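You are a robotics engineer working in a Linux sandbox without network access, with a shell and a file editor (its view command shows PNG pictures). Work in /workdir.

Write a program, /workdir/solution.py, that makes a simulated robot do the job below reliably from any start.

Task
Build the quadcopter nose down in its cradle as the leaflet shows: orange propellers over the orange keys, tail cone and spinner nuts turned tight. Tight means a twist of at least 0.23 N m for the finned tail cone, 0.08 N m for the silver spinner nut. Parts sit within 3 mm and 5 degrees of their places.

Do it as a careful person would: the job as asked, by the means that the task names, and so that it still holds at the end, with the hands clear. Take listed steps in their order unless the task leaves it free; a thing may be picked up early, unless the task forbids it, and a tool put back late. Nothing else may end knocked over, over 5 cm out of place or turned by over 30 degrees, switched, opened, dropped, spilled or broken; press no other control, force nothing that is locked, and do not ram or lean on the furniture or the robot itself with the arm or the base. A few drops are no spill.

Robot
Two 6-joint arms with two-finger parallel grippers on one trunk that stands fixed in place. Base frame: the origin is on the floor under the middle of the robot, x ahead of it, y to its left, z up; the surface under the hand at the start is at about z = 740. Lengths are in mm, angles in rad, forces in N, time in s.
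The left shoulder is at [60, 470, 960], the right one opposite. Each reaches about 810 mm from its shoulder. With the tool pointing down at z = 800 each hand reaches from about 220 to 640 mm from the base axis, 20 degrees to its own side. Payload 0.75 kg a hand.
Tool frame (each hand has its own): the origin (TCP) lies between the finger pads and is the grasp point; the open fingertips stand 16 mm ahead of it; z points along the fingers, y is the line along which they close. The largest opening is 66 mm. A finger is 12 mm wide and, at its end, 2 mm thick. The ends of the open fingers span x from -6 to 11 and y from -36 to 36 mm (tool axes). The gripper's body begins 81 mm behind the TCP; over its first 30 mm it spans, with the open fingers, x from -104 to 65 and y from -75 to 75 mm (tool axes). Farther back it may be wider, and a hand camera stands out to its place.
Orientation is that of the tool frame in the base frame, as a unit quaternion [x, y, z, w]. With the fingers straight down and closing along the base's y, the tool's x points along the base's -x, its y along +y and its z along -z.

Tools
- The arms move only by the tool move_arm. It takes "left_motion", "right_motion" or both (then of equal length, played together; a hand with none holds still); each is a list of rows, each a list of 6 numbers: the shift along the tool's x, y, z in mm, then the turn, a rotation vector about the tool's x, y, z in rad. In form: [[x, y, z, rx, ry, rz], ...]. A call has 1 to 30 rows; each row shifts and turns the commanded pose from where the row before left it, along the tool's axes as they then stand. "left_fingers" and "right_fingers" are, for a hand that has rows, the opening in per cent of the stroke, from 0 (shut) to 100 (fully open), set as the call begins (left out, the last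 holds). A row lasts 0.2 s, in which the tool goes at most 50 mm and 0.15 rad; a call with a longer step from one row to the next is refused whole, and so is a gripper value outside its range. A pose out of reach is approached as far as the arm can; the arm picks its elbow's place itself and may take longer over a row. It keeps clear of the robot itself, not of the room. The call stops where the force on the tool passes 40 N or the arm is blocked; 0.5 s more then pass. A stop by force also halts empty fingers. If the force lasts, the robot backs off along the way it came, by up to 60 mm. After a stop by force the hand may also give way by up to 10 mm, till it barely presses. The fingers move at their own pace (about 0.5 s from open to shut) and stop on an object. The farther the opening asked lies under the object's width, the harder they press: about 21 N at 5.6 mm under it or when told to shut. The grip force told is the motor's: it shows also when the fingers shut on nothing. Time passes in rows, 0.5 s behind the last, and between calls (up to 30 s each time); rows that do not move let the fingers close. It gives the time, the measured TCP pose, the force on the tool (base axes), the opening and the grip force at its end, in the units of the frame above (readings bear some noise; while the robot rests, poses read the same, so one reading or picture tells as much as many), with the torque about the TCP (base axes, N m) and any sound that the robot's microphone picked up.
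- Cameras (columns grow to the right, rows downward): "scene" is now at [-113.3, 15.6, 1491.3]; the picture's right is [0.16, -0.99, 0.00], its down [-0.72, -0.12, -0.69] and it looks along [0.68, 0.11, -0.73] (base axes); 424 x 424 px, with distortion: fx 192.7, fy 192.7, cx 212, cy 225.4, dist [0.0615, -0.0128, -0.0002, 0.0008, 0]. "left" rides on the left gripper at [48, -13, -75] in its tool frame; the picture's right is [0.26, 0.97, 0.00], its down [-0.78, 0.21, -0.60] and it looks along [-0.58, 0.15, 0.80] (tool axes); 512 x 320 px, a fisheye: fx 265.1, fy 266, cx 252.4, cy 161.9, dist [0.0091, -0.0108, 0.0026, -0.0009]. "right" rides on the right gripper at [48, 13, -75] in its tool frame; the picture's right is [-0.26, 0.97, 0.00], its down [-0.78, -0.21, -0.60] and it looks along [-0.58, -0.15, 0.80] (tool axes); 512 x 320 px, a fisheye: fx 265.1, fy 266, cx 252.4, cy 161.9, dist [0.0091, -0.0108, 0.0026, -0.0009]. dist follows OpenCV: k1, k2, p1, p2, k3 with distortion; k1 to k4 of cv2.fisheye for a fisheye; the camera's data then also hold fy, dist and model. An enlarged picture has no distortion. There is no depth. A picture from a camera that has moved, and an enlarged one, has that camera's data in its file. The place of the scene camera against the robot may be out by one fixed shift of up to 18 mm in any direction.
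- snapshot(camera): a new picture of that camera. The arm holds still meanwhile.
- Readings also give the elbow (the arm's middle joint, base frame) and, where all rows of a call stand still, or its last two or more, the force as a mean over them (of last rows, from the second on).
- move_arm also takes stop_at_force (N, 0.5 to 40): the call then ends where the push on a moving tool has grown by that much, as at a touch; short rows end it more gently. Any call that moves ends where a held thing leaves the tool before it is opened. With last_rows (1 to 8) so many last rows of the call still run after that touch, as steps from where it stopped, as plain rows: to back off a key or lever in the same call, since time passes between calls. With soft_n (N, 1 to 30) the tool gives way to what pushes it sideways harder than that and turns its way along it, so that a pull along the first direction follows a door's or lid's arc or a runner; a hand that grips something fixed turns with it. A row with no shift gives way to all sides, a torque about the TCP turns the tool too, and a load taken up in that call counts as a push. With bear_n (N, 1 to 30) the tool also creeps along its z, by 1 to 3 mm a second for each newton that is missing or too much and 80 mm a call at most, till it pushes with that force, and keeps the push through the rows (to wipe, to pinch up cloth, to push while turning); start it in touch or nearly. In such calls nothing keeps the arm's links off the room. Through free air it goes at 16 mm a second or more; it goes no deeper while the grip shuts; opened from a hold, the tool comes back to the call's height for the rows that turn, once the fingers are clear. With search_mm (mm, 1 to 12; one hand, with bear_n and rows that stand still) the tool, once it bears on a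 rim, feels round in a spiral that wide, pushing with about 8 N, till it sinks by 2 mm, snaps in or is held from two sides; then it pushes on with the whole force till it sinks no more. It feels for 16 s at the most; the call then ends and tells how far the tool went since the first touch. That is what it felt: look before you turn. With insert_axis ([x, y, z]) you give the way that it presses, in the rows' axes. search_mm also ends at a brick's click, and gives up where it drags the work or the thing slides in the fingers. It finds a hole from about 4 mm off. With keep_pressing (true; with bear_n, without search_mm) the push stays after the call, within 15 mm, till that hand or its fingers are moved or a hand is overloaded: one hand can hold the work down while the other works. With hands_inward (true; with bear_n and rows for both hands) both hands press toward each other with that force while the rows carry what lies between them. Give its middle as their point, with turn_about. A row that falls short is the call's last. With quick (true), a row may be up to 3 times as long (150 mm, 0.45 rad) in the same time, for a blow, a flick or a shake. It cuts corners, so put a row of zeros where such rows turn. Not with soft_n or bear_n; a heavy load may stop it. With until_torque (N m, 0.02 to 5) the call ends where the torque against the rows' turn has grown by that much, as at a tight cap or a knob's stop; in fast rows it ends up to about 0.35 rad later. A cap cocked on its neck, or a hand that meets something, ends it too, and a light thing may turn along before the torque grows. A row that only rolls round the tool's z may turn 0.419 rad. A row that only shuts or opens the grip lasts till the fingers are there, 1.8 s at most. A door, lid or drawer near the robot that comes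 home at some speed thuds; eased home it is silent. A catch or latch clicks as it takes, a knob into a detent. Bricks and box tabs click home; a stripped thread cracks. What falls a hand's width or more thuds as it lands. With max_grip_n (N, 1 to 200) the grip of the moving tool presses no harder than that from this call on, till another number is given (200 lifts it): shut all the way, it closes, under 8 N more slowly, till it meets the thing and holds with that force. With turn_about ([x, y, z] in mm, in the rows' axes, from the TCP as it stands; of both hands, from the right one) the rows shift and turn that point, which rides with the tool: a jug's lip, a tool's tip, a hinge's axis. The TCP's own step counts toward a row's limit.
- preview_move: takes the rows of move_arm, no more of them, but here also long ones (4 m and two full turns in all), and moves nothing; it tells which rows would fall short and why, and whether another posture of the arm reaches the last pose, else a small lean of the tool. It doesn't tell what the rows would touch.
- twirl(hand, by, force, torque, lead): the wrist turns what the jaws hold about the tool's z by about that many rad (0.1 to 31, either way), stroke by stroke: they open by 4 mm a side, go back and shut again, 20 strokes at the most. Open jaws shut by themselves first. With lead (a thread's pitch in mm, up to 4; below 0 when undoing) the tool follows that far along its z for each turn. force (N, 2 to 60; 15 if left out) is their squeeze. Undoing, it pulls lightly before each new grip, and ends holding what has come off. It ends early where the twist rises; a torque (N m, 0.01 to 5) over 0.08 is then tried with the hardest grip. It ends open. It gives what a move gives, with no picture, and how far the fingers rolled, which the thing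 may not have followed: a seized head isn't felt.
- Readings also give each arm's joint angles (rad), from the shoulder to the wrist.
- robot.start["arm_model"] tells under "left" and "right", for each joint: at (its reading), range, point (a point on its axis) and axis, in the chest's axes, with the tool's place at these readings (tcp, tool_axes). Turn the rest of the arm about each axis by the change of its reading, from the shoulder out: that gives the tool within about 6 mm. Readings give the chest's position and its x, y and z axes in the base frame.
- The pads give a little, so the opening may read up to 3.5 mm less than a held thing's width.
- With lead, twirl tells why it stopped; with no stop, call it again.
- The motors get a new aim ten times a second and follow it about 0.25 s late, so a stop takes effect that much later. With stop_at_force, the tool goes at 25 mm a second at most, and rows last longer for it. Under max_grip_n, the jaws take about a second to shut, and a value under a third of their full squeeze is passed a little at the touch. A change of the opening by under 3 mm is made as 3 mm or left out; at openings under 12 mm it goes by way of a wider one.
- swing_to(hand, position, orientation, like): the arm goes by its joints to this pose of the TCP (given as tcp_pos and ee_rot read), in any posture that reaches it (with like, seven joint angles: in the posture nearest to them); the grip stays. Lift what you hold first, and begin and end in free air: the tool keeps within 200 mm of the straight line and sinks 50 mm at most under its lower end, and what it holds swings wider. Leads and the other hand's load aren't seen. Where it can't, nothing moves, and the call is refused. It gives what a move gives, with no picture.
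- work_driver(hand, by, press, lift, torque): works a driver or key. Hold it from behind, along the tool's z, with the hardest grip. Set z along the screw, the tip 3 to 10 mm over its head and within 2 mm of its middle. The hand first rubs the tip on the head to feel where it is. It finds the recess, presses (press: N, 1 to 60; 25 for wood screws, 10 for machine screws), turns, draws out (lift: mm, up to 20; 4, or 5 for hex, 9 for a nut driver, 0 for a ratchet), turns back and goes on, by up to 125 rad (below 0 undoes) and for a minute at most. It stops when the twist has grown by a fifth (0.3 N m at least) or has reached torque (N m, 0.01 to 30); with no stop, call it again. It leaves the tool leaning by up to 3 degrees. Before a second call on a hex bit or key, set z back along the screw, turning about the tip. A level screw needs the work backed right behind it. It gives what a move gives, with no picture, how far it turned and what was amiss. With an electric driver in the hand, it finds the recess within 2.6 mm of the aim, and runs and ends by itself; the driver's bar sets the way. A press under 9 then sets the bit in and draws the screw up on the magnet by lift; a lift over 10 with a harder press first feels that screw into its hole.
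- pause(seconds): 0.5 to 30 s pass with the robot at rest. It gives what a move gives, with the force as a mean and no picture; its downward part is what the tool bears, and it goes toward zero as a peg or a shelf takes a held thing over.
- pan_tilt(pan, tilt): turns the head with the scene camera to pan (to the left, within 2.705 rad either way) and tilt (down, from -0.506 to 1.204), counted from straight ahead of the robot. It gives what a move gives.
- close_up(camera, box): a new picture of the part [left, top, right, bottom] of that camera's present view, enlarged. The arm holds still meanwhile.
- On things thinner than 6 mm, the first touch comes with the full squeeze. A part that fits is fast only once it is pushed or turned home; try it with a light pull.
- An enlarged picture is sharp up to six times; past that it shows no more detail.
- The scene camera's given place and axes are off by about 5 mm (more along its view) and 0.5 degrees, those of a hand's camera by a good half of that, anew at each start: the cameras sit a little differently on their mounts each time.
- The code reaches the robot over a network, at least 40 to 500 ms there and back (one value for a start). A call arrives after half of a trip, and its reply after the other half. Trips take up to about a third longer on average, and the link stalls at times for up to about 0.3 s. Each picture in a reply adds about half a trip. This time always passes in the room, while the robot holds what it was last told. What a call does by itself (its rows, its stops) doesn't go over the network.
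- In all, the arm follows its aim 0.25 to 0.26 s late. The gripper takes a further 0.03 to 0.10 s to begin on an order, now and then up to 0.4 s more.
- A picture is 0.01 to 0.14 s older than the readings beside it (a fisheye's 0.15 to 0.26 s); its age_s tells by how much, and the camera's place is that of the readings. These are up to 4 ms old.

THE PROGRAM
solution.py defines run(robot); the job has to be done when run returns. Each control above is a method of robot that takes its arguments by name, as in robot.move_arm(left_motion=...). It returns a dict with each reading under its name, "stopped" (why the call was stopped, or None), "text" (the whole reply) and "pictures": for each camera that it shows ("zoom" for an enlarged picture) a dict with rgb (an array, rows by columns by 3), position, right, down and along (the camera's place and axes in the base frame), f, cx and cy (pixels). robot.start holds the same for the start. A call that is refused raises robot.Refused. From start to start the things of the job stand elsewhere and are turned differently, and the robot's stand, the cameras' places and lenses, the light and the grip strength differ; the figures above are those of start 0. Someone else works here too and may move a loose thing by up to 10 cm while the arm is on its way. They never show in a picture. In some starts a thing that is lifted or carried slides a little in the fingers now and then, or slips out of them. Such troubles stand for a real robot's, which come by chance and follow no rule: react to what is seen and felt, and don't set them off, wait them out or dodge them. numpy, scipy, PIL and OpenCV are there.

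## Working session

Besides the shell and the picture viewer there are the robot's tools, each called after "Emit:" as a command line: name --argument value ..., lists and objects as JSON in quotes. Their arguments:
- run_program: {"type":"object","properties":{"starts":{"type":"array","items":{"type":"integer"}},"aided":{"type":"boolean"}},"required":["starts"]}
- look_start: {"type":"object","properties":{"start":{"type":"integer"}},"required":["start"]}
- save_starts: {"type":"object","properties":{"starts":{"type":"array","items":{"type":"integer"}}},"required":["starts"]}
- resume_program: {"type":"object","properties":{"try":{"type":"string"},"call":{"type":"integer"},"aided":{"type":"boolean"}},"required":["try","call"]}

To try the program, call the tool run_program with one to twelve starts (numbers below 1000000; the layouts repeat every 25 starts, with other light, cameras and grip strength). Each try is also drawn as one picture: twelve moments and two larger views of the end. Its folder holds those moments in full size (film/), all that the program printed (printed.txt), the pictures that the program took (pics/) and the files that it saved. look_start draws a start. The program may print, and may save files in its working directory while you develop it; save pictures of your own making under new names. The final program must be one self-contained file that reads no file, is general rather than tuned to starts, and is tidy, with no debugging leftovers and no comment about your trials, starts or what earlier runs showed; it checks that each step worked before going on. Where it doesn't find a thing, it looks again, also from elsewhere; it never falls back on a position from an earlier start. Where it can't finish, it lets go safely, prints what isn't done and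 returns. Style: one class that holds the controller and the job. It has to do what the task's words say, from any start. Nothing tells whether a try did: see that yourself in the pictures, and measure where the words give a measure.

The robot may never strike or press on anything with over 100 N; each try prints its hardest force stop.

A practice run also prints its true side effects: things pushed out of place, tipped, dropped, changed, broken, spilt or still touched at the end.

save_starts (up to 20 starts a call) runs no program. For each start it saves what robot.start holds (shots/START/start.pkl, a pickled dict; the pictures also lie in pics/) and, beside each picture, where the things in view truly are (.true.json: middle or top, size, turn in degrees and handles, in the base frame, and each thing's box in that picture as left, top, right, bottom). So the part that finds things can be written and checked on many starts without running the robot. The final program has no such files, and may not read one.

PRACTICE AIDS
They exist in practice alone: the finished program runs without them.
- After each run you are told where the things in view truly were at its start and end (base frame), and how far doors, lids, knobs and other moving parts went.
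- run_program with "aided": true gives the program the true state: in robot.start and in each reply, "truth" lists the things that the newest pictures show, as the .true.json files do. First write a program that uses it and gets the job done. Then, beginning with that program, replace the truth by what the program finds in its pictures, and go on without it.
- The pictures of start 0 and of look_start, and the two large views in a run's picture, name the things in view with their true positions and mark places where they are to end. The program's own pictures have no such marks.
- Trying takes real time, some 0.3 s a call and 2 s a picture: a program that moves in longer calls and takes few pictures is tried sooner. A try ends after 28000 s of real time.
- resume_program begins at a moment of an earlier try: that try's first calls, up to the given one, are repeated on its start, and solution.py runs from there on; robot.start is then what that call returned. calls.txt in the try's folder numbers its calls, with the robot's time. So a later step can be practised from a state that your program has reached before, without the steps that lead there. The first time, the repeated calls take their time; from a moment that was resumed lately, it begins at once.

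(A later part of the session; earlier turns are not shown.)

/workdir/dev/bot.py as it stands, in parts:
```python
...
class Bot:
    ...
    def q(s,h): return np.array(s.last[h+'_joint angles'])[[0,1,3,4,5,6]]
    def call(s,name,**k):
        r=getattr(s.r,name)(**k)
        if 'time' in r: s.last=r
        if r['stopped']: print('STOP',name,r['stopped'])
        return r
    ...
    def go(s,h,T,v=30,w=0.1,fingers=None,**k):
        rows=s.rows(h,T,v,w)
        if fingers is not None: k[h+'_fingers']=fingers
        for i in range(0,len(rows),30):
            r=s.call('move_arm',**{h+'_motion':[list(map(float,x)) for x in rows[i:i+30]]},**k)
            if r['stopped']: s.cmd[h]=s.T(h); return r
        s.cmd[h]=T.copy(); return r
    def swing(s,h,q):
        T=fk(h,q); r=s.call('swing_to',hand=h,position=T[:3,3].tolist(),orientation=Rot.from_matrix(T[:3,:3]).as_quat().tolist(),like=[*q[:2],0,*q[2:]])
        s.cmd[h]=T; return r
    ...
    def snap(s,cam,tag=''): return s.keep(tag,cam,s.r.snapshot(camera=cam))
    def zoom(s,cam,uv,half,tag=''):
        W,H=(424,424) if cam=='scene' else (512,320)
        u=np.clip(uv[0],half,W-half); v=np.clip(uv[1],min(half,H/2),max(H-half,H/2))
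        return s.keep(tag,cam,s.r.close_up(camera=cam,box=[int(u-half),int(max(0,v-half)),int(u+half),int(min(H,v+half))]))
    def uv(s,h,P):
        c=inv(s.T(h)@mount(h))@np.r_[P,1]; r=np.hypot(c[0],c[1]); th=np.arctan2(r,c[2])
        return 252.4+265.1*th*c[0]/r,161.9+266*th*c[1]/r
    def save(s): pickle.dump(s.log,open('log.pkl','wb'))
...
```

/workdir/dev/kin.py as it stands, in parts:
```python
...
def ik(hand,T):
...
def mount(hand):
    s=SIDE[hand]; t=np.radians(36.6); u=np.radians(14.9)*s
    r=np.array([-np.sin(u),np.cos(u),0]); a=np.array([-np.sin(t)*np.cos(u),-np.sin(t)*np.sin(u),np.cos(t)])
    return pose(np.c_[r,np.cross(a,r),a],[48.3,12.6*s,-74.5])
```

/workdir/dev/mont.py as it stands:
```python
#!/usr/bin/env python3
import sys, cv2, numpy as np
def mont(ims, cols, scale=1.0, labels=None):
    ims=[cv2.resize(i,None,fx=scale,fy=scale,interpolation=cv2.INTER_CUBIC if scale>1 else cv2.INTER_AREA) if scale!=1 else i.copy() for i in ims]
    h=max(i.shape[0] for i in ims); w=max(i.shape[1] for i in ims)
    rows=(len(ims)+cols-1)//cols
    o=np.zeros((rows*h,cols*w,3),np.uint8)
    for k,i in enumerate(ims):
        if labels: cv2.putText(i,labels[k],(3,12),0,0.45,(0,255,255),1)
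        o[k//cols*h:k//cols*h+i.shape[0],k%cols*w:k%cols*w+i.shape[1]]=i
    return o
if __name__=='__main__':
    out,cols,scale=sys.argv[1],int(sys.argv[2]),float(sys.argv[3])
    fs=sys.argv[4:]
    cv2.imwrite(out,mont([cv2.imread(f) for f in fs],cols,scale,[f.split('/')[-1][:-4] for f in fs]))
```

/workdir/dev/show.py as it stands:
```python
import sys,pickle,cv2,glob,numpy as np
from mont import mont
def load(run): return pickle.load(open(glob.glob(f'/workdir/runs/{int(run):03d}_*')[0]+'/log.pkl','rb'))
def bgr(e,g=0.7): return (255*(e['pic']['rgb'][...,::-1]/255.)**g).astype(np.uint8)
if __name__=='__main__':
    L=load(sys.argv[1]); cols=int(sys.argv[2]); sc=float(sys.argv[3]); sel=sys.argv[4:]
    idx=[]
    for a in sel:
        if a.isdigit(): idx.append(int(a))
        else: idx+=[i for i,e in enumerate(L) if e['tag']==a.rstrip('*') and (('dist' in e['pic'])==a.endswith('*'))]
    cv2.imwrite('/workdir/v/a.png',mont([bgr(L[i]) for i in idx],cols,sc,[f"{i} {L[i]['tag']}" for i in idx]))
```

View /workdir/v/a.png

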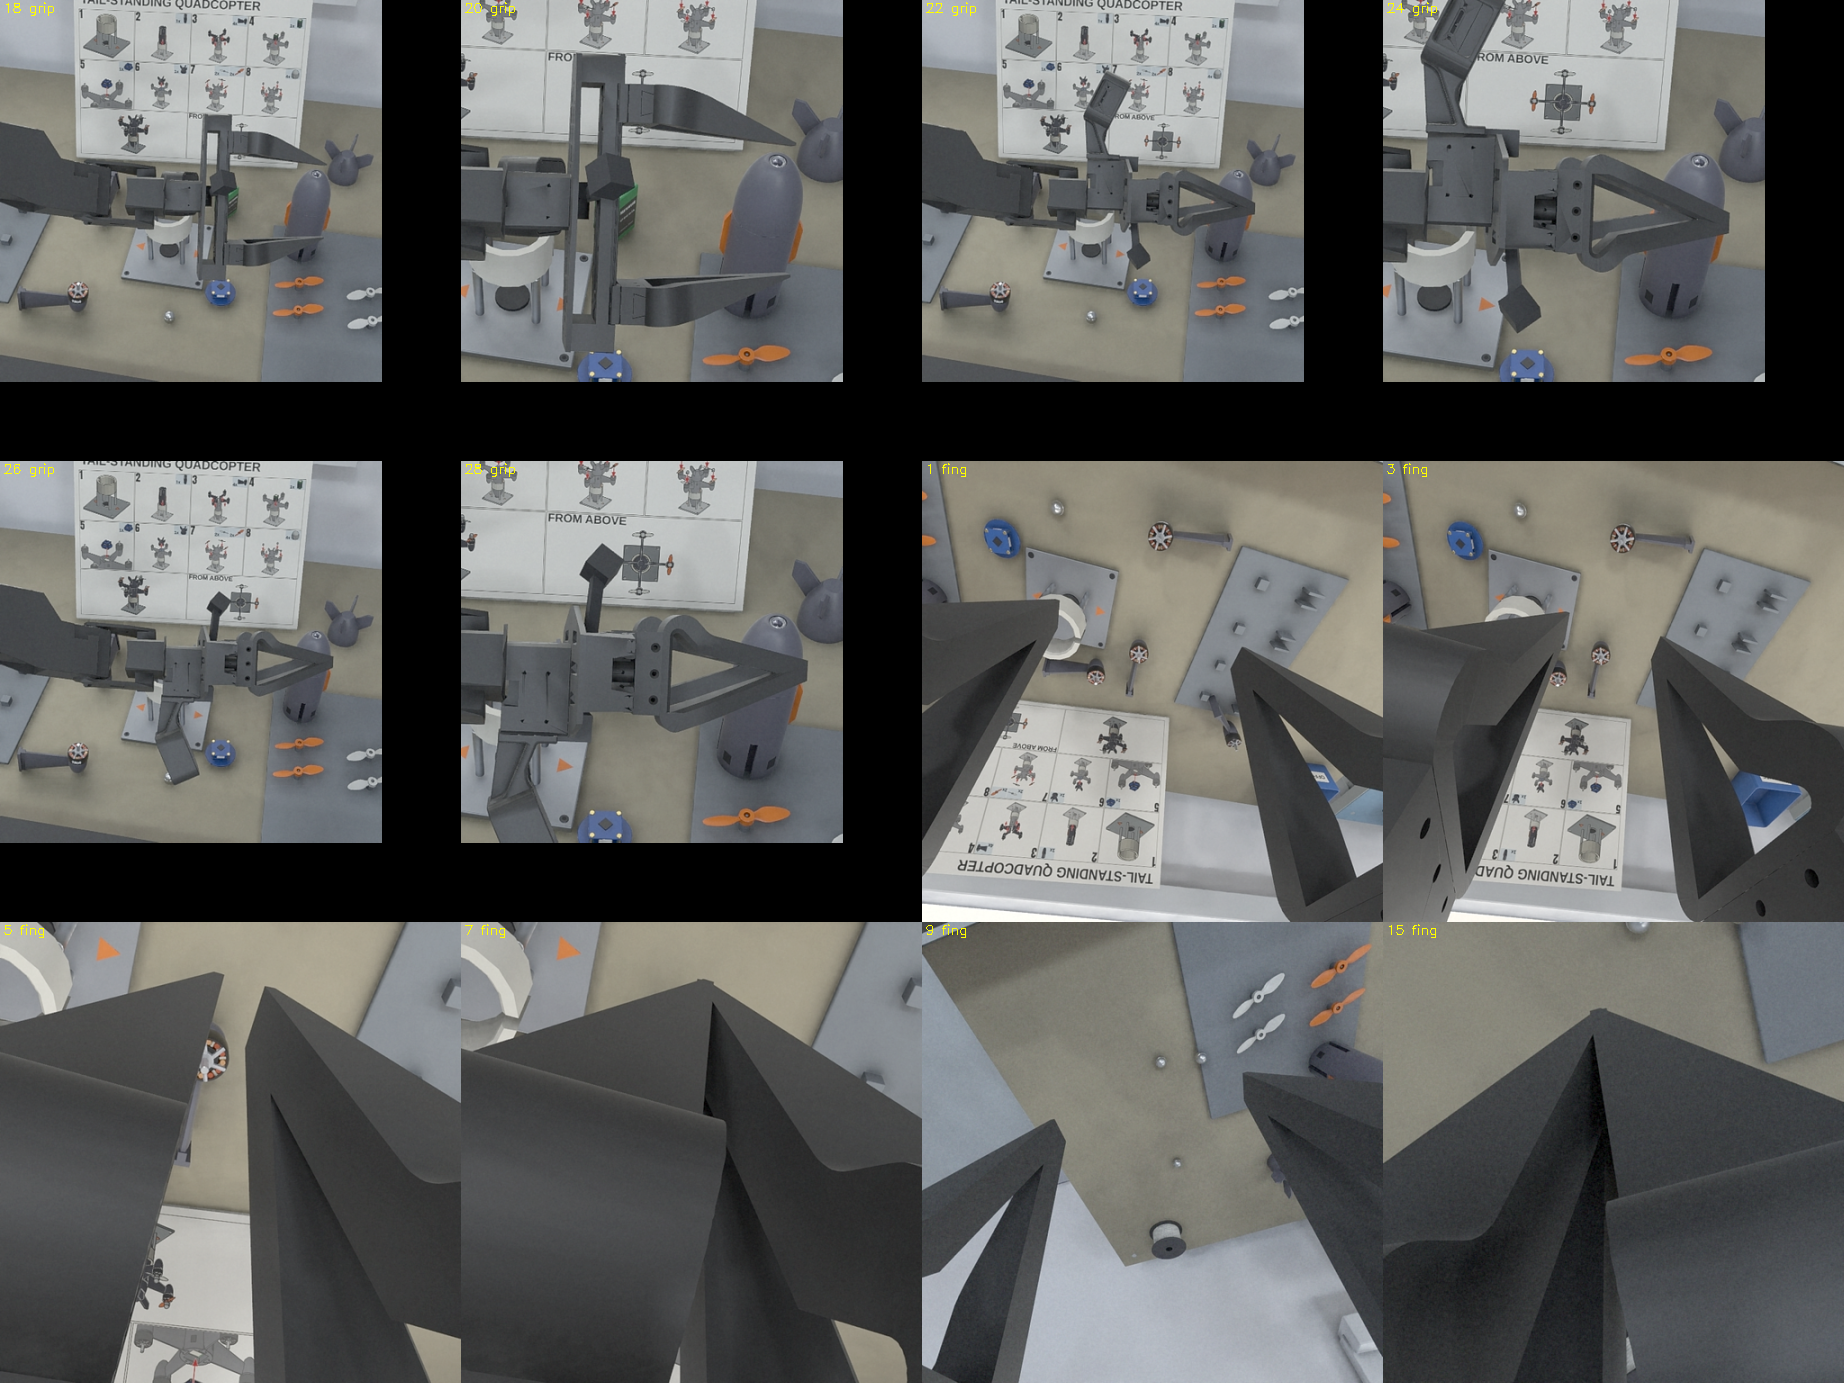

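```bash
cd /workdir; mkdir -p src
cat > src/a_geometry.py <<'E'
# ---------------------------------------------------------------- poses

X, Y, Z = np.eye(3)


def rx(a):
    c, s = np.cos(a), np.sin(a)
    return np.array([[1, 0, 0], [0, c, -s], [0, s, c]])


def ry(a):
    c, s = np.cos(a), np.sin(a)
    return np.array([[c, 0, s], [0, 1, 0], [-s, 0, c]])


def rz(a):
    c, s = np.cos(a), np.sin(a)
    return np.array([[c, -s, 0], [s, c, 0], [0, 0, 1]])


def pose(R=None, p=(0, 0, 0)):
    T = np.eye(4)
    if R is not None:
        T[:3, :3] = R
    T[:3, 3] = p
    return T


def shift(x, y, z):
    return pose(p=(x, y, z))


def inv(T):
    return pose(T[:3, :3].T, -T[:3, :3].T @ T[:3, 3])


def apply(T, points):
    return np.asarray(points, float) @ T[:3, :3].T + T[:3, 3]


def unit(v):
    v = np.asarray(v, float)
    return v / np.maximum(np.linalg.norm(v, axis=-1, keepdims=True), 1e-12)


def wrap(a, period=2 * np.pi):
    return (a + period / 2) % period - period / 2


def skew(v):
    return np.array([[0, -v[2], v[1]], [v[2], 0, -v[0]], [-v[1], v[0], 0]])


def rexp(v):
    return cv2.Rodrigues(np.array(v, float))[0]


def rlog(R):
    v = np.array([R[2, 1] - R[1, 2], R[0, 2] - R[2, 0], R[1, 0] - R[0, 1]]) / 2
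    s, c = np.sqrt(v @ v), (np.trace(R) - 1) / 2
    if c < -0.99:
        return Rotation.from_matrix(R).as_rotvec()
    return v * (np.arctan2(s, c) / s) if s > 1e-9 else v


def step(v):
    """The pose of a shift v[:3] and a rotation vector v[3:]."""
    return pose(rexp(v[3:]), v[:3])


def gap(A, B):
    """The step that leads from pose A to pose B, in A's axes."""
    D = inv(A) @ B
    return np.r_[D[:3, 3], rlog(D[:3, :3])]


def adjoint(T):
    """Takes a small step in T's axes to the same step in the axes that T is given in."""
    R = T[:3, :3]
    A = np.zeros((6, 6))
    A[:3, :3] = A[3:, 3:] = R
    A[:3, 3:] = skew(T[:3, 3]) @ R
    return A


def aim(p, z, x_hint):
    """The pose at p with its z along z and its x as near to x_hint as may be."""
    z = unit(z)
    x = unit(np.asarray(x_hint, float) - z * np.dot(x_hint, z))
    return pose(np.c_[x, skew(z) @ x, z], p)


def spread(mm, degrees):
    """The covariance of a pose from its standard deviations (one or three of each)."""
    return np.diag(np.r_[np.broadcast_to(mm, 3), np.radians(np.broadcast_to(degrees, 3))] ** 2)
E
cat > src/b_shapes.py <<'E'
# ---------------------------------------------------------------- shapes, made of convex solids and drawn lines

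def box(x, y, z):
    """The corners of a box; each side is (from, to), or a half width."""
    sides = [(-s, s) if np.isscalar(s) else s for s in (x, y, z)]
    return np.array(list(itertools.product(*sides)), float)


def circle(r, z, n=32, phase=0.0):
    a = phase + np.arange(n) * 2 * np.pi / n
    return np.c_[r * np.cos(a), r * np.sin(a), np.full(n, float(z))]


def lathe(profile, n=32, at=(0, 0, 0)):
    return np.vstack([circle(r, z, n) for r, z in profile]) + at


def turned(points, angle):
    return np.asarray(points, float) @ rz(angle).T


def solid(points, colour, crease=35, drawn=True):
    """The convex hull of the points. Edges that bend by over `crease` degrees show from any side."""
    return SimpleNamespace(points=np.asarray(points, float), colour=colour, crease=crease, drawn=drawn)


def outline(points, normal, colour=None, closed=True):
    """A line on a surface that faces `normal`. If closed, it runs anticlockwise round a patch of that colour."""
    return SimpleNamespace(points=np.asarray(points, float), normal=np.asarray(normal, float), colour=colour,
                           closed=closed)


def make_shape(solids, lines=(), pitch=1.0):
    """Samples the edges of the solids and the lines every `pitch` mm."""
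    hulls, edges, count = [], [], 0
    for k, s in enumerate(solids):
        hull = ConvexHull(s.points)
        planes = hull.equations[np.unique(hull.equations.round(4) + 0.0, axis=0, return_index=True)[1]]
        middle = (s.points.min(0) + s.points.max(0)) / 2
        hulls.append(SimpleNamespace(normals=planes[:, :3], offsets=planes[:, 3], middle=middle, points=s.points,
                                     faces=hull.simplices, colour=s.colour,
                                     radius=np.linalg.norm(s.points - middle, axis=1).max()))
        for f, c in itertools.product(range(len(hull.simplices) * s.drawn), range(3)):
            g = hull.neighbors[f, c]
            n1, n2 = hull.equations[f, :3], hull.equations[g, :3]
            if f < g and n1 @ n2 < 1 - 1e-6:
                i, j = hull.simplices[f, c - 1], hull.simplices[f, c - 2]
                edges.append((count + i, count + j, k, n1 @ n2 < np.cos(np.radians(s.crease)),
                              COLOURS.index(s.colour), *n1, *n2))
        count += len(s.points)
    for line in lines:
        n = len(line.points)
        for i in range(n if line.closed else n - 1):
            edges.append((count + i, count + (i + 1) % n, -1, True, COLOURS.index(line.colour),
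                          *line.normal, *line.normal))
        count += n
    corners = np.vstack([s.points for s in (*solids, *lines)])
    edges = np.array(edges, float).reshape(-1, 11)
    ends = edges[:, :2].astype(int)
    length = np.linalg.norm(corners[ends[:, 1]] - corners[ends[:, 0]], axis=1)
    n = np.maximum(1, np.round(length / pitch)).astype(int)
    e = np.repeat(np.arange(len(n)), n)
    share = (np.arange(len(e)) - (np.cumsum(n) - n)[e] + 0.5) / n[e]
    a, b = corners[ends[e, 0]], corners[ends[e, 1]]
    points = a + (b - a) * share[:, None]
    keep = np.ones(len(e), bool)
    for k, hull in enumerate(hulls):
        near = np.flatnonzero((np.linalg.norm(points - hull.middle, axis=1) < hull.radius + 0.1)
                              & (edges[e, 2] != k) & (edges[e, 2] >= 0))
        keep[near[(points[near] @ hull.normals.T + hull.offsets).max(1) < 0.02]] = False
    e = e[keep]
    middle = (corners.min(0) + corners.max(0)) / 2
    return SimpleNamespace(hulls=hulls, corners=corners, middle=middle,
                           radius=np.linalg.norm(corners - middle, axis=1).max(),
                           points=points[keep], tangents=unit(b - a)[keep], lengths=(length / n)[e],
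                           ends=ends[e], share=share[keep], flat=edges[e, 2] < 0, sharp=edges[e, 3] > 0,
                           colours=edges[e, 4].astype(int), n1=edges[e, 5:8], n2=edges[e, 8:11])


def hidden(points, eye, shape, margin):
    """Which of the points the shape, grown by `margin`, hides from the eye (all in the shape's axes)."""
    out = np.zeros(len(points), bool)
    rays = eye - points
    length2 = (rays ** 2).sum(1)

    def passing(middle, radius):
        t = np.clip(((middle - points) * rays).sum(1) / length2, 0, 1)
        return ((points + rays * t[:, None] - middle) ** 2).sum(1) < (radius + abs(margin)) ** 2

    if not passing(shape.middle, shape.radius).any():
        return out
    for hull in shape.hulls:
        i = np.flatnonzero(passing(hull.middle, hull.radius) & ~out)
        if len(i):
            a = points[i] @ hull.normals.T + hull.offsets - margin
            slope = rays[i] @ hull.normals.T
            t = -a / np.where(np.abs(slope) < 1e-9, 1e-9, slope)
            enter = np.where(slope <= -1e-9, t, 0).max(1).clip(0)
            out[i] = enter < np.where(slope > -1e-9, t, 1).min(1).clip(max=1)
    return out
E
cat > src/d_vision.py <<'E'
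# ---------------------------------------------------------------- fitting shapes to the edges in a picture

BINS = 8


def make_picture(data):
    """An enlarged (hence pinhole) picture, in tones that make the grain about even."""
    tone = np.sqrt(data["rgb"].astype(np.float32) + 4)
    grey = tone.mean(2)
    tone = np.dstack([grey, 0.6 * (tone[..., 0] - tone[..., 2]), 0.9 * (tone[..., 1] - grey)])
    smooth = cv2.GaussianBlur(tone, (0, 0), 1.0)
    grain = np.median(np.linalg.norm(smooth[::3, 2::3][:, :100] - smooth[::3, :-2:3][:, :100], axis=2)) / 2
    return SimpleNamespace(rgb=data["rgb"], tone=tone, smooth=smooth, grain=max(grain, 0.012), f=data["f"],
                           centre=np.array([data["cx"], data["cy"]]) - 0.5, size=np.array(grey.shape[::-1]),
                           told=pose(np.c_[data["right"], data["down"], data["along"]], data["position"]), maps={})


def project(picture, points):
    """Pixels of points given in the camera's axes."""
    return picture.centre + picture.f * points[..., :2] / np.maximum(points[..., 2:], 1e-3)


def edge_maps(picture, level):
    """For each of BINS directions, how near each pixel is to an edge of that direction; it reaches 2 ** level px."""
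    if "ridges" not in picture.maps:
        gx = cv2.Sobel(picture.smooth, cv2.CV_32F, 1, 0, scale=1 / 8)
        gy = cv2.Sobel(picture.smooth, cv2.CV_32F, 0, 1, scale=1 / 8)
        xx, yy, xy = (cv2.blur(cv2.transform(a * b, np.ones((1, 3))), (3, 3)) for a, b in ((gx, gx), (gy, gy), (gx, gy)))
        power = np.hypot(xx - yy, 2 * xy)
        angle = np.arctan2(2 * xy, xx - yy) / 2
        rows, cols = np.indices(power.shape, dtype=np.float32)
        peak = np.ones(power.shape, bool)
        for sign in (1, -1):
            peak &= power >= cv2.remap(power, cols + sign * np.cos(angle), rows + sign * np.sin(angle), cv2.INTER_LINEAR)
        strength = peak * power / (power + (3.5 * picture.grain) ** 2)
        turns = angle * (BINS / np.pi)
        picture.maps["ridges"] = [(strength * np.clip(1.6 - 1.3 * np.abs(wrap(turns - k, BINS)), 0, 1)).astype(np.float32)
                                  for k in range(BINS)]
    if level not in picture.maps:
        cell = 2 ** max(level - 1, 0)
        maps = []
        for ridge in picture.maps["ridges"]:
            pooled = cv2.dilate(ridge, np.ones((cell, cell), np.uint8), anchor=(0, 0))[::cell, ::cell]
            maps.append(cv2.GaussianBlur(cv2.dilate(pooled, np.ones((3, 3), np.uint8)), (0, 0), 1.0 if level else 0.7))
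        maps = np.array(maps)
        maps -= cv2.blur(maps.mean(0), (9, 9)) * 0.7
        picture.maps[level] = (np.pad(maps, ((0, 0), (1, 1), (1, 1))), cell)
    return picture.maps[level]


def edge_score(picture, level, pixels, bins):
    """The mean match of edge samples at these pixels (..., samples, 2) with the picture's edges."""
    maps, cell = edge_maps(picture, level)
    u = np.clip((pixels[..., 0] + 0.5) / cell + 1, 0, maps.shape[2] - 1).astype(np.int32)
    v = np.clip((pixels[..., 1] + 0.5) / cell + 1, 0, maps.shape[1] - 1).astype(np.int32)
    return maps[bins, v, u].mean(-1)


def visible_edges(picture, shape, T, others=(), count=400, border=3):
    """Up to `count` samples of the edges that show when the shape stands at T in the camera's axes.

    `others` are the (shape, pose, margin) of what may stand in front of it."""
    R, eye = T[:3, :3], inv(T)[:3, 3]
    rays = eye - shape.points
    f1, f2 = (rays * shape.n1).sum(1), (rays * shape.n2).sum(1)
    rim = f1 * f2 < 0
    i = np.flatnonzero(rim | shape.sharp & (np.minimum(f1, f2) > 0.12 * np.linalg.norm(eye - shape.middle)))
    points = apply(T, shape.points[i])
    pixels = project(picture, points)
    inside = (points[:, 2] > 15) & (pixels > border).all(1) & (pixels < picture.size - 1 - border).all(1)
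    i, points, pixels = i[inside], points[inside], pixels[inside]
    along = project(picture, points + shape.tangents[i] @ R.T * 0.1) - pixels
    run = np.cumsum(np.linalg.norm(along, axis=1) * 10 * shape.lengths[i])
    if len(i):
        pick = np.unique(np.floor(run / max(3.0, run[-1] / (1.6 * count))), return_index=True)[1]
        i, points, pixels, along = i[pick], points[pick], pixels[pick], along[pick]
    seen = ~hidden(shape.points[i] + 0.5 * unit(rays[i]), eye, shape, -0.03)
    for other, U, margin in others:
        V = inv(U)
        seen[seen] = ~hidden(apply(V, points[seen] - (2 * margin + 0.5) * unit(points[seen])), V[:3, 3], other, margin)
    j = np.flatnonzero(seen)
    if len(j) > count:
        j = j[np.linspace(0, len(j) - 1, count).astype(int)]
    i, points, pixels = i[j], points[j], pixels[j]
    normals = unit(along[j])[:, ::-1] * (1, -1)
    outward = project(picture, points + np.where((f1[i] < 0)[:, None], shape.n1[i], shape.n2[i]) @ R.T * 0.1) - pixels
    normals *= np.where(rim[i] & ((outward * normals).sum(1) < 0), -1, 1)[:, None]
    bins = np.round(np.arctan2(normals[:, 1], normals[:, 0]) * BINS / np.pi).astype(int) % BINS
    return SimpleNamespace(index=i, points=shape.points[i], pixels=pixels, normals=normals, bins=bins, rim=rim[i])


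def pixel_slopes(picture, T, points):
    """How the pixels of the shape's points follow a small step of its pose T: (points, 2, 6)."""
    c = apply(T, points)
    A = (T[:2, :3] - (c[:, :2] / c[:, 2:])[:, :, None] * T[2, :3]) * (picture.f / c[:, 2])[:, None, None]
    return np.concatenate([A, np.cross(points[:, None], A)], axis=2)


def edge_peaks(picture, edges, reach):
    """The edges that the picture has across each sample, within `reach` px: their offsets and strengths."""
    s = np.arange(-reach - 2, reach + 2.1, 0.5, dtype=np.float32)
    across = edges.pixels[:, None] + s[:, None] * edges.normals[:, None]
    along = edges.normals[:, None, ::-1] * (1, -1)
    profile = sum(cv2.remap(picture.tone, (across + k * along).astype(np.float32), None, cv2.INTER_LINEAR,
                            borderMode=cv2.BORDER_REPLICATE) for k in (-2.4, -1.2, 0, 1.2, 2.4)) / 5
    kernel = np.array([[-1, -3, -4, -3, 0, 3, 4, 3, 1]], np.float32) / 24
    slope = np.linalg.norm(cv2.filter2D(profile, -1, kernel, borderType=cv2.BORDER_REPLICATE), axis=2)
    a, b, c = slope[:, 3:-5], slope[:, 4:-4], slope[:, 5:-3]
    offsets = s[4:-4] + 0.25 * (a - c) / np.minimum(a + c - 2 * b, -1e-9)
    power = np.maximum(b - picture.grain, 0) ** 2
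    rival = cv2.dilate(b, np.ones((1, 13), np.uint8))
    return offsets, ((b > a) & (b >= c)) * power / (power + (2.5 * picture.grain) ** 2) * (b / (rival + 1e-9)) ** 0.5


def match_peaks(offsets, strengths, expected, width):
    """For each sample, the offset of the edge that best fits the expected one, and how well (0 to 1)."""
    fit = strengths * np.exp(-0.5 * np.minimum(((offsets - expected[:, None]) / width) ** 2, 50))
    best = fit.argmax(1)
    rows = np.arange(len(best))
    return np.where(fit[rows, best] > 1e-6, offsets[rows, best], expected), fit[rows, best]


def search_pose(picture, shape, T, cov, others, rng, draws=1500):
    """The best pose by drawing many from the prior and then ever nearer to the best of them."""
    edges = visible_edges(picture, shape, T, others, count=130, border=-20)
    if len(edges.index) < 12:
        return T
    root = np.linalg.cholesky(cov + 1e-12 * np.eye(6))
    slopes = pixel_slopes(picture, T, edges.points) @ root
    across = np.einsum("ni,nij->nj", edges.normals, slopes)
    power, axes = np.linalg.eigh(across.T @ across / len(across))
    power = np.sqrt(power.clip(1e-9))
    if power[-1] < 1.0:
        return T
    flat = (slopes @ axes).reshape(-1, 6).T.astype(np.float32)
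    level = int(np.clip(np.round(np.log2(power[-1] / 2)), 0, 4))
    u = rng.normal(size=(2 * draws, 6)) * np.where(power > 0.7 * 2 ** level, 1.3, 0.5)
    u[0] = 0
    for level in [*range(level, 0, -1), 1, 0, 0]:
        pixels = edges.pixels.astype(np.float32) + (u.astype(np.float32) @ flat).reshape(len(u), -1, 2)
        score = edge_score(picture, level, pixels, edges.bins) - 0.004 * (u ** 2).sum(1)
        best = u[np.argsort(-score)[:draws // 40]]
        u = np.repeat(best, 40, axis=0)
        u += rng.normal(size=u.shape) * np.minimum(0.45 * 2 ** level / power, 0.5) * rng.uniform(0.2, 1.2, (len(u), 1))
        u[::40] = best
    return T @ step(root @ axes @ best[0])


def fit_pose(picture, shape, prior, cov, others=(), start=None):
    """Fits the shape's pose in the camera's axes to the picture, from a prior pose and its covariance.

    Gives the pose, the picture's own information about it (matrix and vector), and the share of the edges that
    were found; or None where too little of the shape shows."""
    T = prior if start is None else start
    stiffness = np.linalg.inv(cov + 1e-12 * np.eye(6))
    for widths in ((3.0, 2.5, 2.0, 1.5), (1.5, 1.2, 1.0), (1.0, 0.9, 0.9)):
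        edges = visible_edges(picture, shape, T, others)
        if len(edges.index) < 12:
            return None
        J = np.einsum("ni,nij->nj", edges.normals, pixel_slopes(picture, T, edges.points))
        offsets, strengths = edge_peaks(picture, edges, int(2.5 * widths[0]) + 1)
        pull = stiffness @ gap(T, prior)
        v = np.zeros(6)
        for width in widths:
            found, fit = match_peaks(offsets, strengths, J @ v, width)
            weight = fit / width ** 2 * 0.5
            H, g = J.T @ (J * weight[:, None]), J.T @ (weight * found)
            v = np.linalg.solve(H + stiffness, g + pull)
        T = T @ step(v)
    fit = match_peaks(offsets, strengths, J @ v, 1.2)[1]
    return SimpleNamespace(pose=T, information=H, pull=g - H @ v, quality=fit.mean(), count=len(fit), edges=edges,
                           fits=fit)
E
cat > src/_head.py <<'E'
import itertools
from types import SimpleNamespace

import cv2
import numpy as np
from scipy.spatial import ConvexHull
from scipy.spatial.transform import Rotation

COLOURS = (None, "dark", "black", "cream", "steel", "orange", "white", "green", "blue", "gold", "tray")
E
cat > dev/core.py <<'E'
import glob as _g
for _f in ['/workdir/src/_head.py']+sorted(_g.glob('/workdir/src/[a-z]_*.py')):
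    exec(compile(open(_f).read(),_f,'exec'),globals())
E
python3 - <<'E'
import sys; sys.path.insert(0,'dev')
from show import *
L=load(4)
a=cv2.resize(bgr(L[13])[150:390,150:390],None,fx=3,fy=3,interpolation=cv2.INTER_CUBIC)
b=cv2.resize(bgr(L[9])[170:410,110:350],None,fx=3,fy=3,interpolation=cv2.INTER_CUBIC)
cv2.imwrite('v/a.png',np.hstack([a,b]))
E
```

```text
(no output)
```

View /workdir/v/a.png

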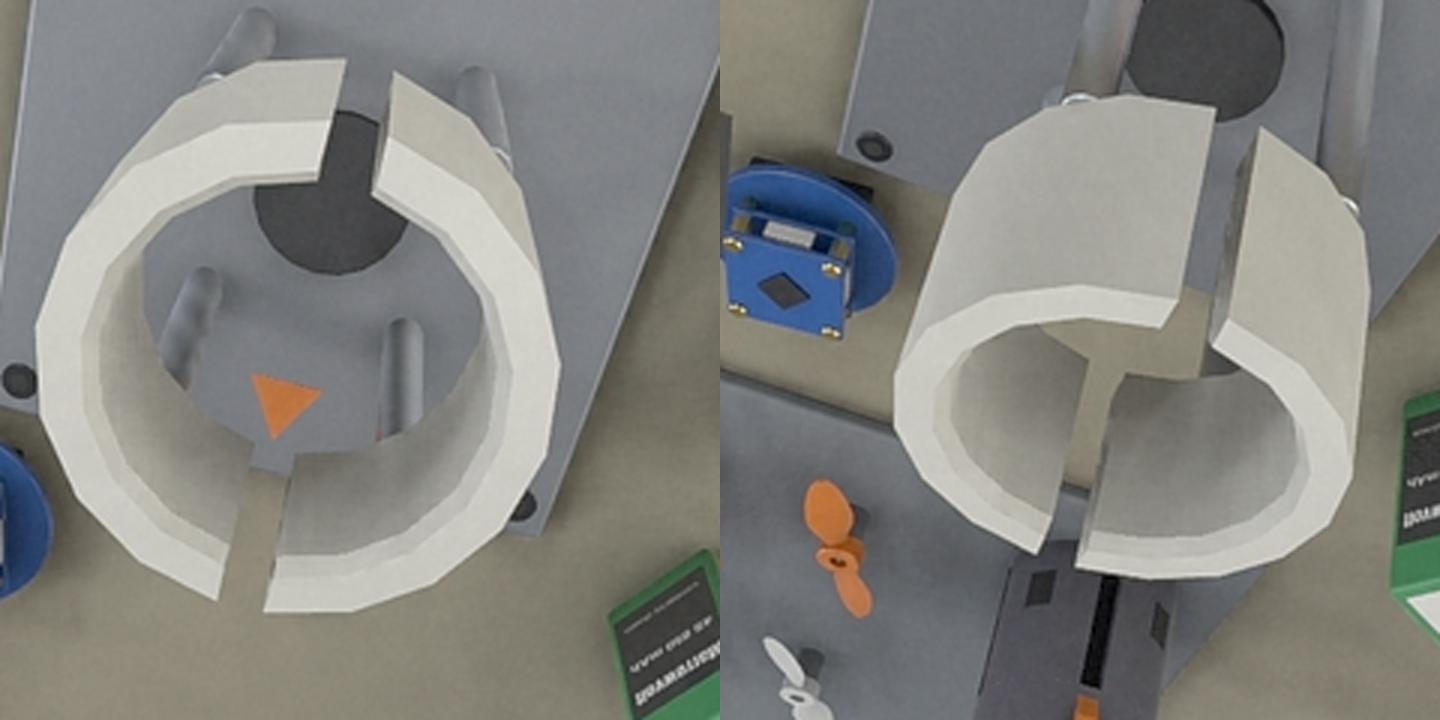

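```bash
cd /workdir; python3 - <<'E'
import json,numpy as np
np.set_printoptions(precision=1,suppress=True)
def ray(n,u,v):
    j=json.load(open(f'runs/003_start0/pics/{n:03d}_zoom.json'))
    return np.array(j['position']),np.array(j['along'])+np.array(j['right'])*(u-j['cx'])/j['f']+np.array(j['down'])*(v-j['cy'])/j['f']
def bp(n,u,v,z):
    o,r=ray(n,u,v); return o+r*(z-o[2])/r[2]
for nm,u,v in [('nl',191,416),('fl',248,244),('pad',327,337),('triL tip',232,327),('triL a',258,318),('triL b',253,340),('triR tip',424,353),('post',275,366),('post2',365,379),('screw',205,406)]: print(nm,bp(11,u,v,748))
print('nr',bp(12,430,70,748),bp(12,190,38,748))
for z in (845,850,855,860): print(z,bp(11,255,218,z),bp(11,393,228,z),bp(11,324,222,z))
print('ring bottom',[bp(11,318,321,z) for z in (805,810,815,820)], bp(11,317,273,852))
print('prop',bp(14,321,53,765),bp(14,318,133,765),'true 403,-62; 353,-62')
E
```

```text
nl [382.2 213.1 748. ]
fl [509.4 210.5 748. ]
pad [448. 150. 748.]
triL tip [446.2 205.3 748. ]
triL a [455.1 192.  748. ]
triL b [439.  191.3 748. ]
triR tip [445.8  93.6 748. ]
post [423.1 175.  748. ]
post2 [422.5 123.3 748. ]
screw [390.  207.2 748. ]
nr [382.1  80.6 748. ] [381.2 213.2 748. ]
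845 [446.6 185.6 845. ] [451.6 112.1 845. ] [449.8 148.9 845. ]
850 [442.2 184.3 850. ] [447.2 111.4 850. ] [445.4 147.9 850. ]
855 [437.9 182.9 855. ] [442.8 110.6 855. ] [441.1 146.8 855. ]
860 [433.6 181.6 860. ] [438.5 109.9 860. ] [436.7 145.8 860. ]
ring bottom [array([414.7, 146.5, 805. ]), array([410.9, 145.6, 810. ]), array([407.1, 144.6, 815. ]), array([403.2, 143.7, 820. ])] [408.9 144.2 852. ]
prop [405.3 -61.6 765. ] [355.8 -61.9 765. ] true 403,-62; 353,-62
```

```bash
cd /workdir; cat > dev/models.py <<'E'
from core import *
import json,os
P={}
P['cradle']=dict(pw=65,pl=65,ph=8,top=110,bot=72,ro=37.5,ri=29,rc=31,zc=105,a0=0.10,px=24,py=24,pr=4,pad=14,padh=10,t0=42,t1=56,tw=8,sx=57,sy=57,sr=4)
def cradle(p):
    S=[solid(box(p['pw'],p['pl'],(0,p['ph'])),'steel'),solid(lathe([(p['pad'],p['ph']),(p['pad'],p['padh'])]),'black')]
    Ln=[]
    A=np.linspace(p['a0'],np.pi-p['a0'],9)
    prof=[(p['ri'],p['bot']),(p['ro'],p['bot']),(p['ro'],p['top']),(p['rc'],p['top']),(p['ri'],p['zc'])]
    for h in (0,np.pi):
        for a,b in zip(A,A[1:]):
            S.append(solid([(r*np.cos(t+h),r*np.sin(t+h),z) for t in (a,b) for r,z in prof],'cream'))
        Ln.append(outline(turned([(p['t0'],-p['tw'],p['ph']),(p['t1'],0,p['ph']),(p['t0'],p['tw'],p['ph'])],h),Z,'orange'))
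    for i,j in itertools.product((1,-1),(1,-1)):
        S.append(solid(lathe([(p['pr'],p['ph']),(p['pr'],p['bot'])],16,(i*p['px'],j*p['py'],0)),'steel'))
        Ln.append(outline(circle(p['sr'],p['ph']+.3,16)+(i*p['sx'],j*p['sy'],0),Z,'black'))
    return S,Ln
if os.path.exists('/workdir/dev/params.json'):
    for k,v in json.load(open('/workdir/dev/params.json')).items():
        if k in P: P[k].update({a:b for a,b in v.items() if a in P[k]})
def save_params(): json.dump({k:{a:round(float(b),3) for a,b in v.items()} for k,v in P.items()},open('/workdir/dev/params.json','w'))
def build(n,p=None,pitch=1.0): return make_shape(*globals()[n](p or P[n]),pitch=pitch)
def corners(n,p):
    S,Ln=globals()[n](p); return np.vstack([s.points for s in (*S,*Ln)])
E
cat > dev/shapefit.py <<'E'
from models import *
from show import load,bgr,mont
np.set_printoptions(precision=2,suppress=True,linewidth=170)
rng=np.random.default_rng(0)
def overlay(pic,items,scale=1.0,crop=None):
    im=(255*(pic.rgb[...,::-1]/255.)**0.65).astype(np.uint8)
    im=cv2.resize(im,None,fx=scale,fy=scale,interpolation=cv2.INTER_CUBIC)
    for shape,T,*o in items:
        e=visible_edges(pic,shape,T,o[0] if o else (),count=900)
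        if not len(e.index): continue
        f=match_peaks(*edge_peaks(pic,e,3),np.zeros(len(e.index)),1.2)[1]
        for (u,v),k in zip((e.pixels+.5)*scale,f):
            im[int(v):int(v)+2-(scale<1),int(u):int(u)+2-(scale<1)]=(0,255,0) if k>0.35 else (0,0,255)
    return im
def locate(pic,shape,T,cov,others=(),n=2):
    best=None
    for k in range(n):
        U=search_pose(pic,shape,T,cov,others,rng); U=search_pose(pic,shape,U,cov/9,others,rng)
        f=fit_pose(pic,shape,T,cov,others,U)
        if f and (best is None or f.quality>best.quality): best=f
    return best
def refine(name,views,fixed=(),widths=(6,4,3,2,2,1.5,1.5,1,1,1),prior=3.0,verbose=True):
    """views: list of [pic, T, others]; fits the params of one model and all poses"""
    p=P[name]; keys=[k for k in p if k not in fixed]; n=len(keys)
    sc=np.array([0.02 if k[0]=='a' and k[1:].isdigit() else 1 for k in keys]); p0=np.array([p[k] for k in keys],float)
    for w in widths:
        sh=build(name); V=corners(name,p)
        dV=np.array([(corners(name,{**p,k:p[k]+1e-4})-V)/1e-4 for k in keys])
        H=np.zeros((n+6*len(views),)*2); g=np.zeros(len(H)); Q=[]
        for vi,(pic,T,*o) in enumerate(views):
            e=visible_edges(pic,sh,T,o[0] if o else (),count=1200)
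            ix=np.r_[np.arange(n),n+6*vi+np.arange(6)]; H[ix[n:],ix[n:]]+=np.r_[[1/25]*3,[100]*3]
            if len(e.index)<10: Q.append(0); continue
            Jp=np.einsum('ni,nij->nj',e.normals,pixel_slopes(pic,T,e.points))
            en,s=sh.ends[e.index],sh.share[e.index][None,:,None]
            dP=dV[:,en[:,0]]*(1-s)+dV[:,en[:,1]]*s
            J=np.c_[np.einsum('knj,nj->nk',dP,Jp[:,:3]),Jp]
            found,fit=match_peaks(*edge_peaks(pic,e,int(2.5*w)+1),np.zeros(len(J)),w)
            wt=fit/w**2; Q.append(fit.mean())
            H[np.ix_(ix,ix)]+=J.T@(J*wt[:,None]); g[ix]+=J.T@(wt*found)
        H[np.arange(n),np.arange(n)]+=1/(prior*sc)**2+1/sc**2; g[:n]+=(p0-[p[k] for k in keys])/(prior*sc)**2
        d=np.linalg.solve(H,g)
        for k,x in zip(keys,d): p[k]+=x
        for vi,v in enumerate(views): v[1]=v[1]@step(d[n+6*vi:n+6*vi+6])
    sd=np.sqrt(np.diag(np.linalg.inv(H)))[:n]
    if verbose: print(name,' '.join(f"{k}={p[k]:.2f}"+('?' if s>0.3 else '') for k,s in zip(keys,sd))); print('Q',np.array(Q))
    return Q
def put(ims,cols,scale=1,labels=None): cv2.imwrite('/workdir/v/a.png',mont(ims,cols,scale,labels))
E
python3 - <<'E'
import sys,time; sys.path.insert(0,'dev')
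from shapefit import *
L=load(4); sh=build('cradle'); W=pose(rz(np.pi/2),(445,148,740))
views=[]
for i in range(1,14,2):
    pic=make_picture(L[i]['pic']); t=time.time()
    f=locate(pic,sh,inv(pic.told)@W,spread(12,3)); print(i,f.quality,time.time()-t)
    views.append([pic,f.pose])
refine('cradle',views,fixed=['pw'])
for pic,T in views: print(gap(W,pic.told@T)*[1,1,1,57.3,57.3,57.3])
sh=build('cradle'); put([overlay(p,[(sh,T)]) for p,T in views[:6]],3)
save_params()
E
```

```text
1 0.8668163079716601 0.17236328125
3 0.7066774180764575 0.15633392333984375
5 0.6817454724061685 0.1733543872833252
7 0.701541918785667 0.16395974159240723
9 0.744733466437689 0.16784071922302246
11 0.6761454860975923 0.16442108154296875
13 0.7874110492666747 0.16377997398376465
cradle pl=65.37 ph=8.59 top=112.48 bot=71.93 ro=37.36 ri=28.82 rc=30.82 zc=109.43 a0=0.11 px=25.93 py=21.86 pr=4.14 pad=16.48 padh=10.72 t0=42.39 t1=56.74 tw=8.08 sx=57.66 sy=57.60 sr=4.14
Q [0.94 0.86 0.86 0.81 0.82 0.81 0.92]
[12.22 13.52 -4.19  1.94 -0.94  0.79]
[ 11.75  13.54 -11.95   2.28  -0.77   1.57]
[ 21.36   0.85 -11.     0.82  -0.98   2.75]
[ 11.26   7.98 -13.07   2.07  -0.48   1.55]
[ 0.95  8.69 -6.1   2.12  0.42  0.76]
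[17.24 11.53 -5.36  1.51 -1.3   1.77]
[ 8.33 10.17 -6.77  1.83 -0.31  1.13]
```

View /workdir/v/a.png

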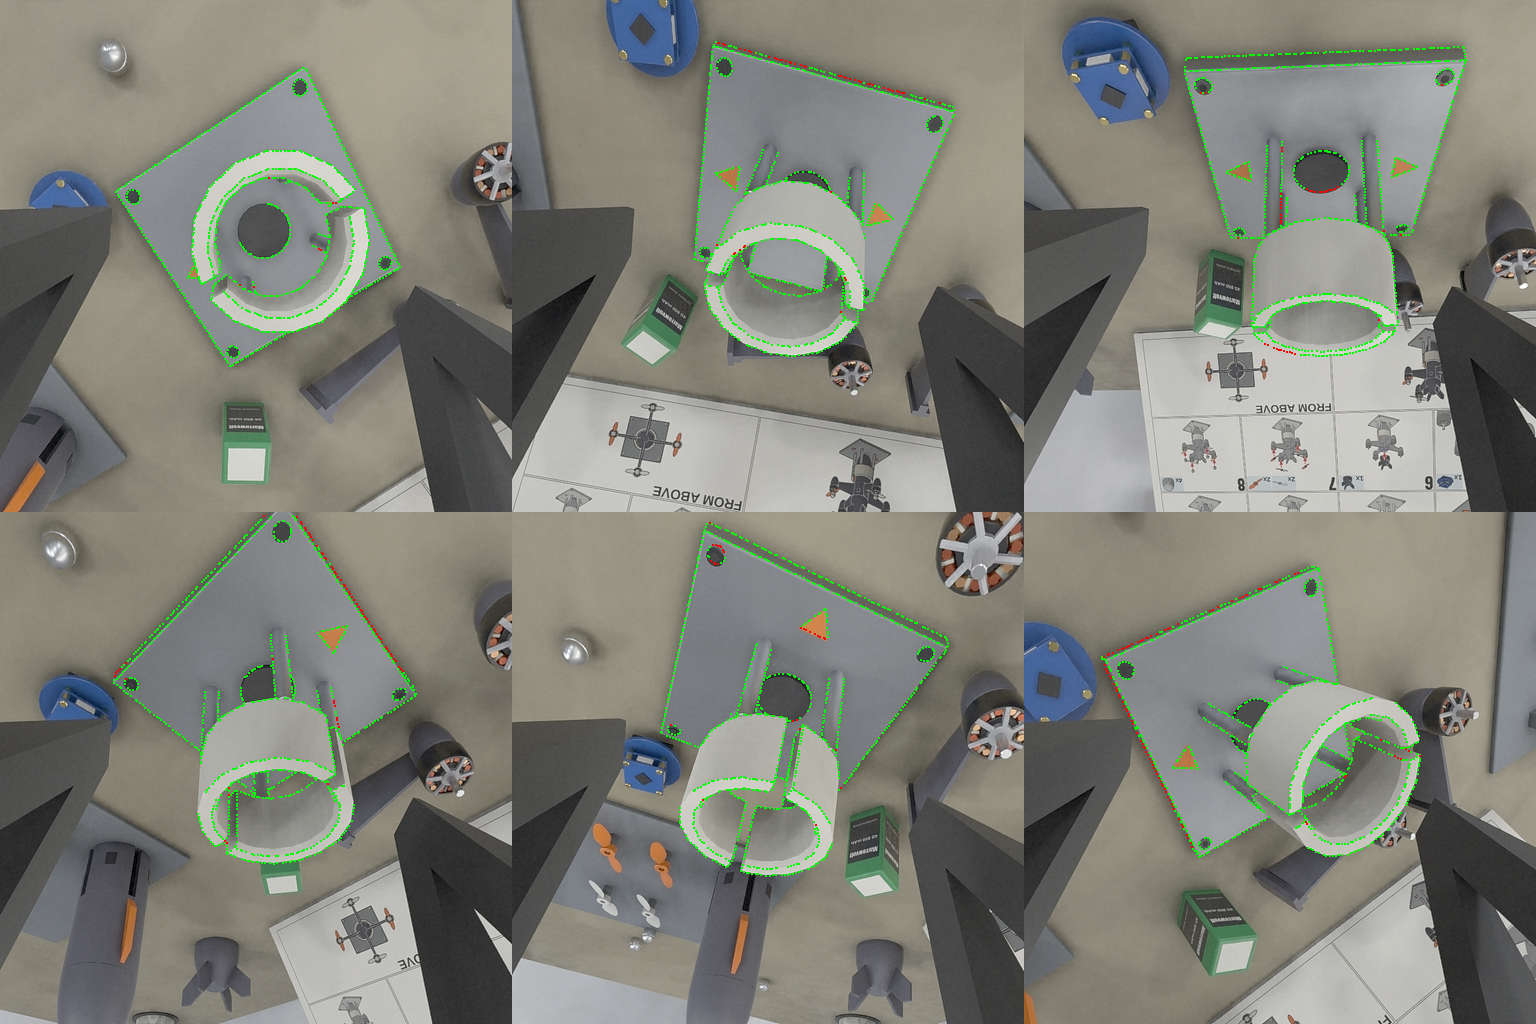

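```bash
cd /workdir; cat > solution.py <<'E'
import sys; sys.path.insert(0,'/workdir/dev')
from bot import *
np.set_printoptions(precision=2,suppress=True)
def run(robot):
    b=Bot(robot); rng=np.random.default_rng(1)
    down=lambda p: aim(p,[0,0,-1],[-1,0,0])
    pan=robot.start['head pan, tilt'][0]
    C=np.array([507,-9,790.]) if abs(pan+0.012)<0.003 else np.array([498,15,790.]) if abs(pan+0.038)<0.003 else np.array([448,-35,790.])
    park={'left':down([300,400,1100]),'right':down([300,-400,1100])}
    for h in park: b.go(h,park[h])
    p=b.snap('scene','s'); d=C-p['position']
    b.zoom('scene',(p['cx']+p['f']*(d@p['right'])/(d@p['along']),p['cy']+p['f']*(d@p['down'])/(d@p['along'])),36,'scene')
    for h in park:
        n=0
        while n<30:
            az=rng.uniform(0,6.28); el=rng.uniform(0.6,1.5); d=rng.uniform(230,380)
            v=-np.array([np.cos(az)*np.cos(el),np.sin(az)*np.cos(el),np.sin(el)])
            T=aim(C-v*d,v,rng.normal(size=3))@pose(rx(-rng.uniform(0.2,0.4)))@inv(mount(h))
            pts=np.array([T@[x,y,z,1] for x,y,z in [(0,36,16),(0,-36,16),(-104,25,-81),(-104,-25,-81),(0,75,-81),(0,-75,-81),(65,0,-81),(0,0,-200)]])
            qs=[q for q in ik(h,T) if abs(q[3])<2.0 and abs(q[4])>0.25 and q[2]>0.45]
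            if not qs or pts[:,2].min()<985 or pts[:,0].max()>640: continue
            try: b.swing(h,qs[0])
            except robot.Refused as e: print('refused',e); continue
            n+=1
            b.call('pause',seconds=0.5)
            b.zoom(h,b.uv(h,C),265*120/d,'cal')
            if n%10==0:
                for k in range(10):
                    U=b.cmd[h].copy(); U[:3,3]+=rng.normal(size=3)*4; U[:3,:3]=U[:3,:3]@rexp(rng.normal(size=3)*0.015)
                    b.go(h,U); b.call('pause',seconds=0.5); b.zoom(h,b.uv(h,C),265*120/d,'small')
        b.swing(h,ik(h,park[h])[0])
    b.save()
E
```

```text
(no output)
```

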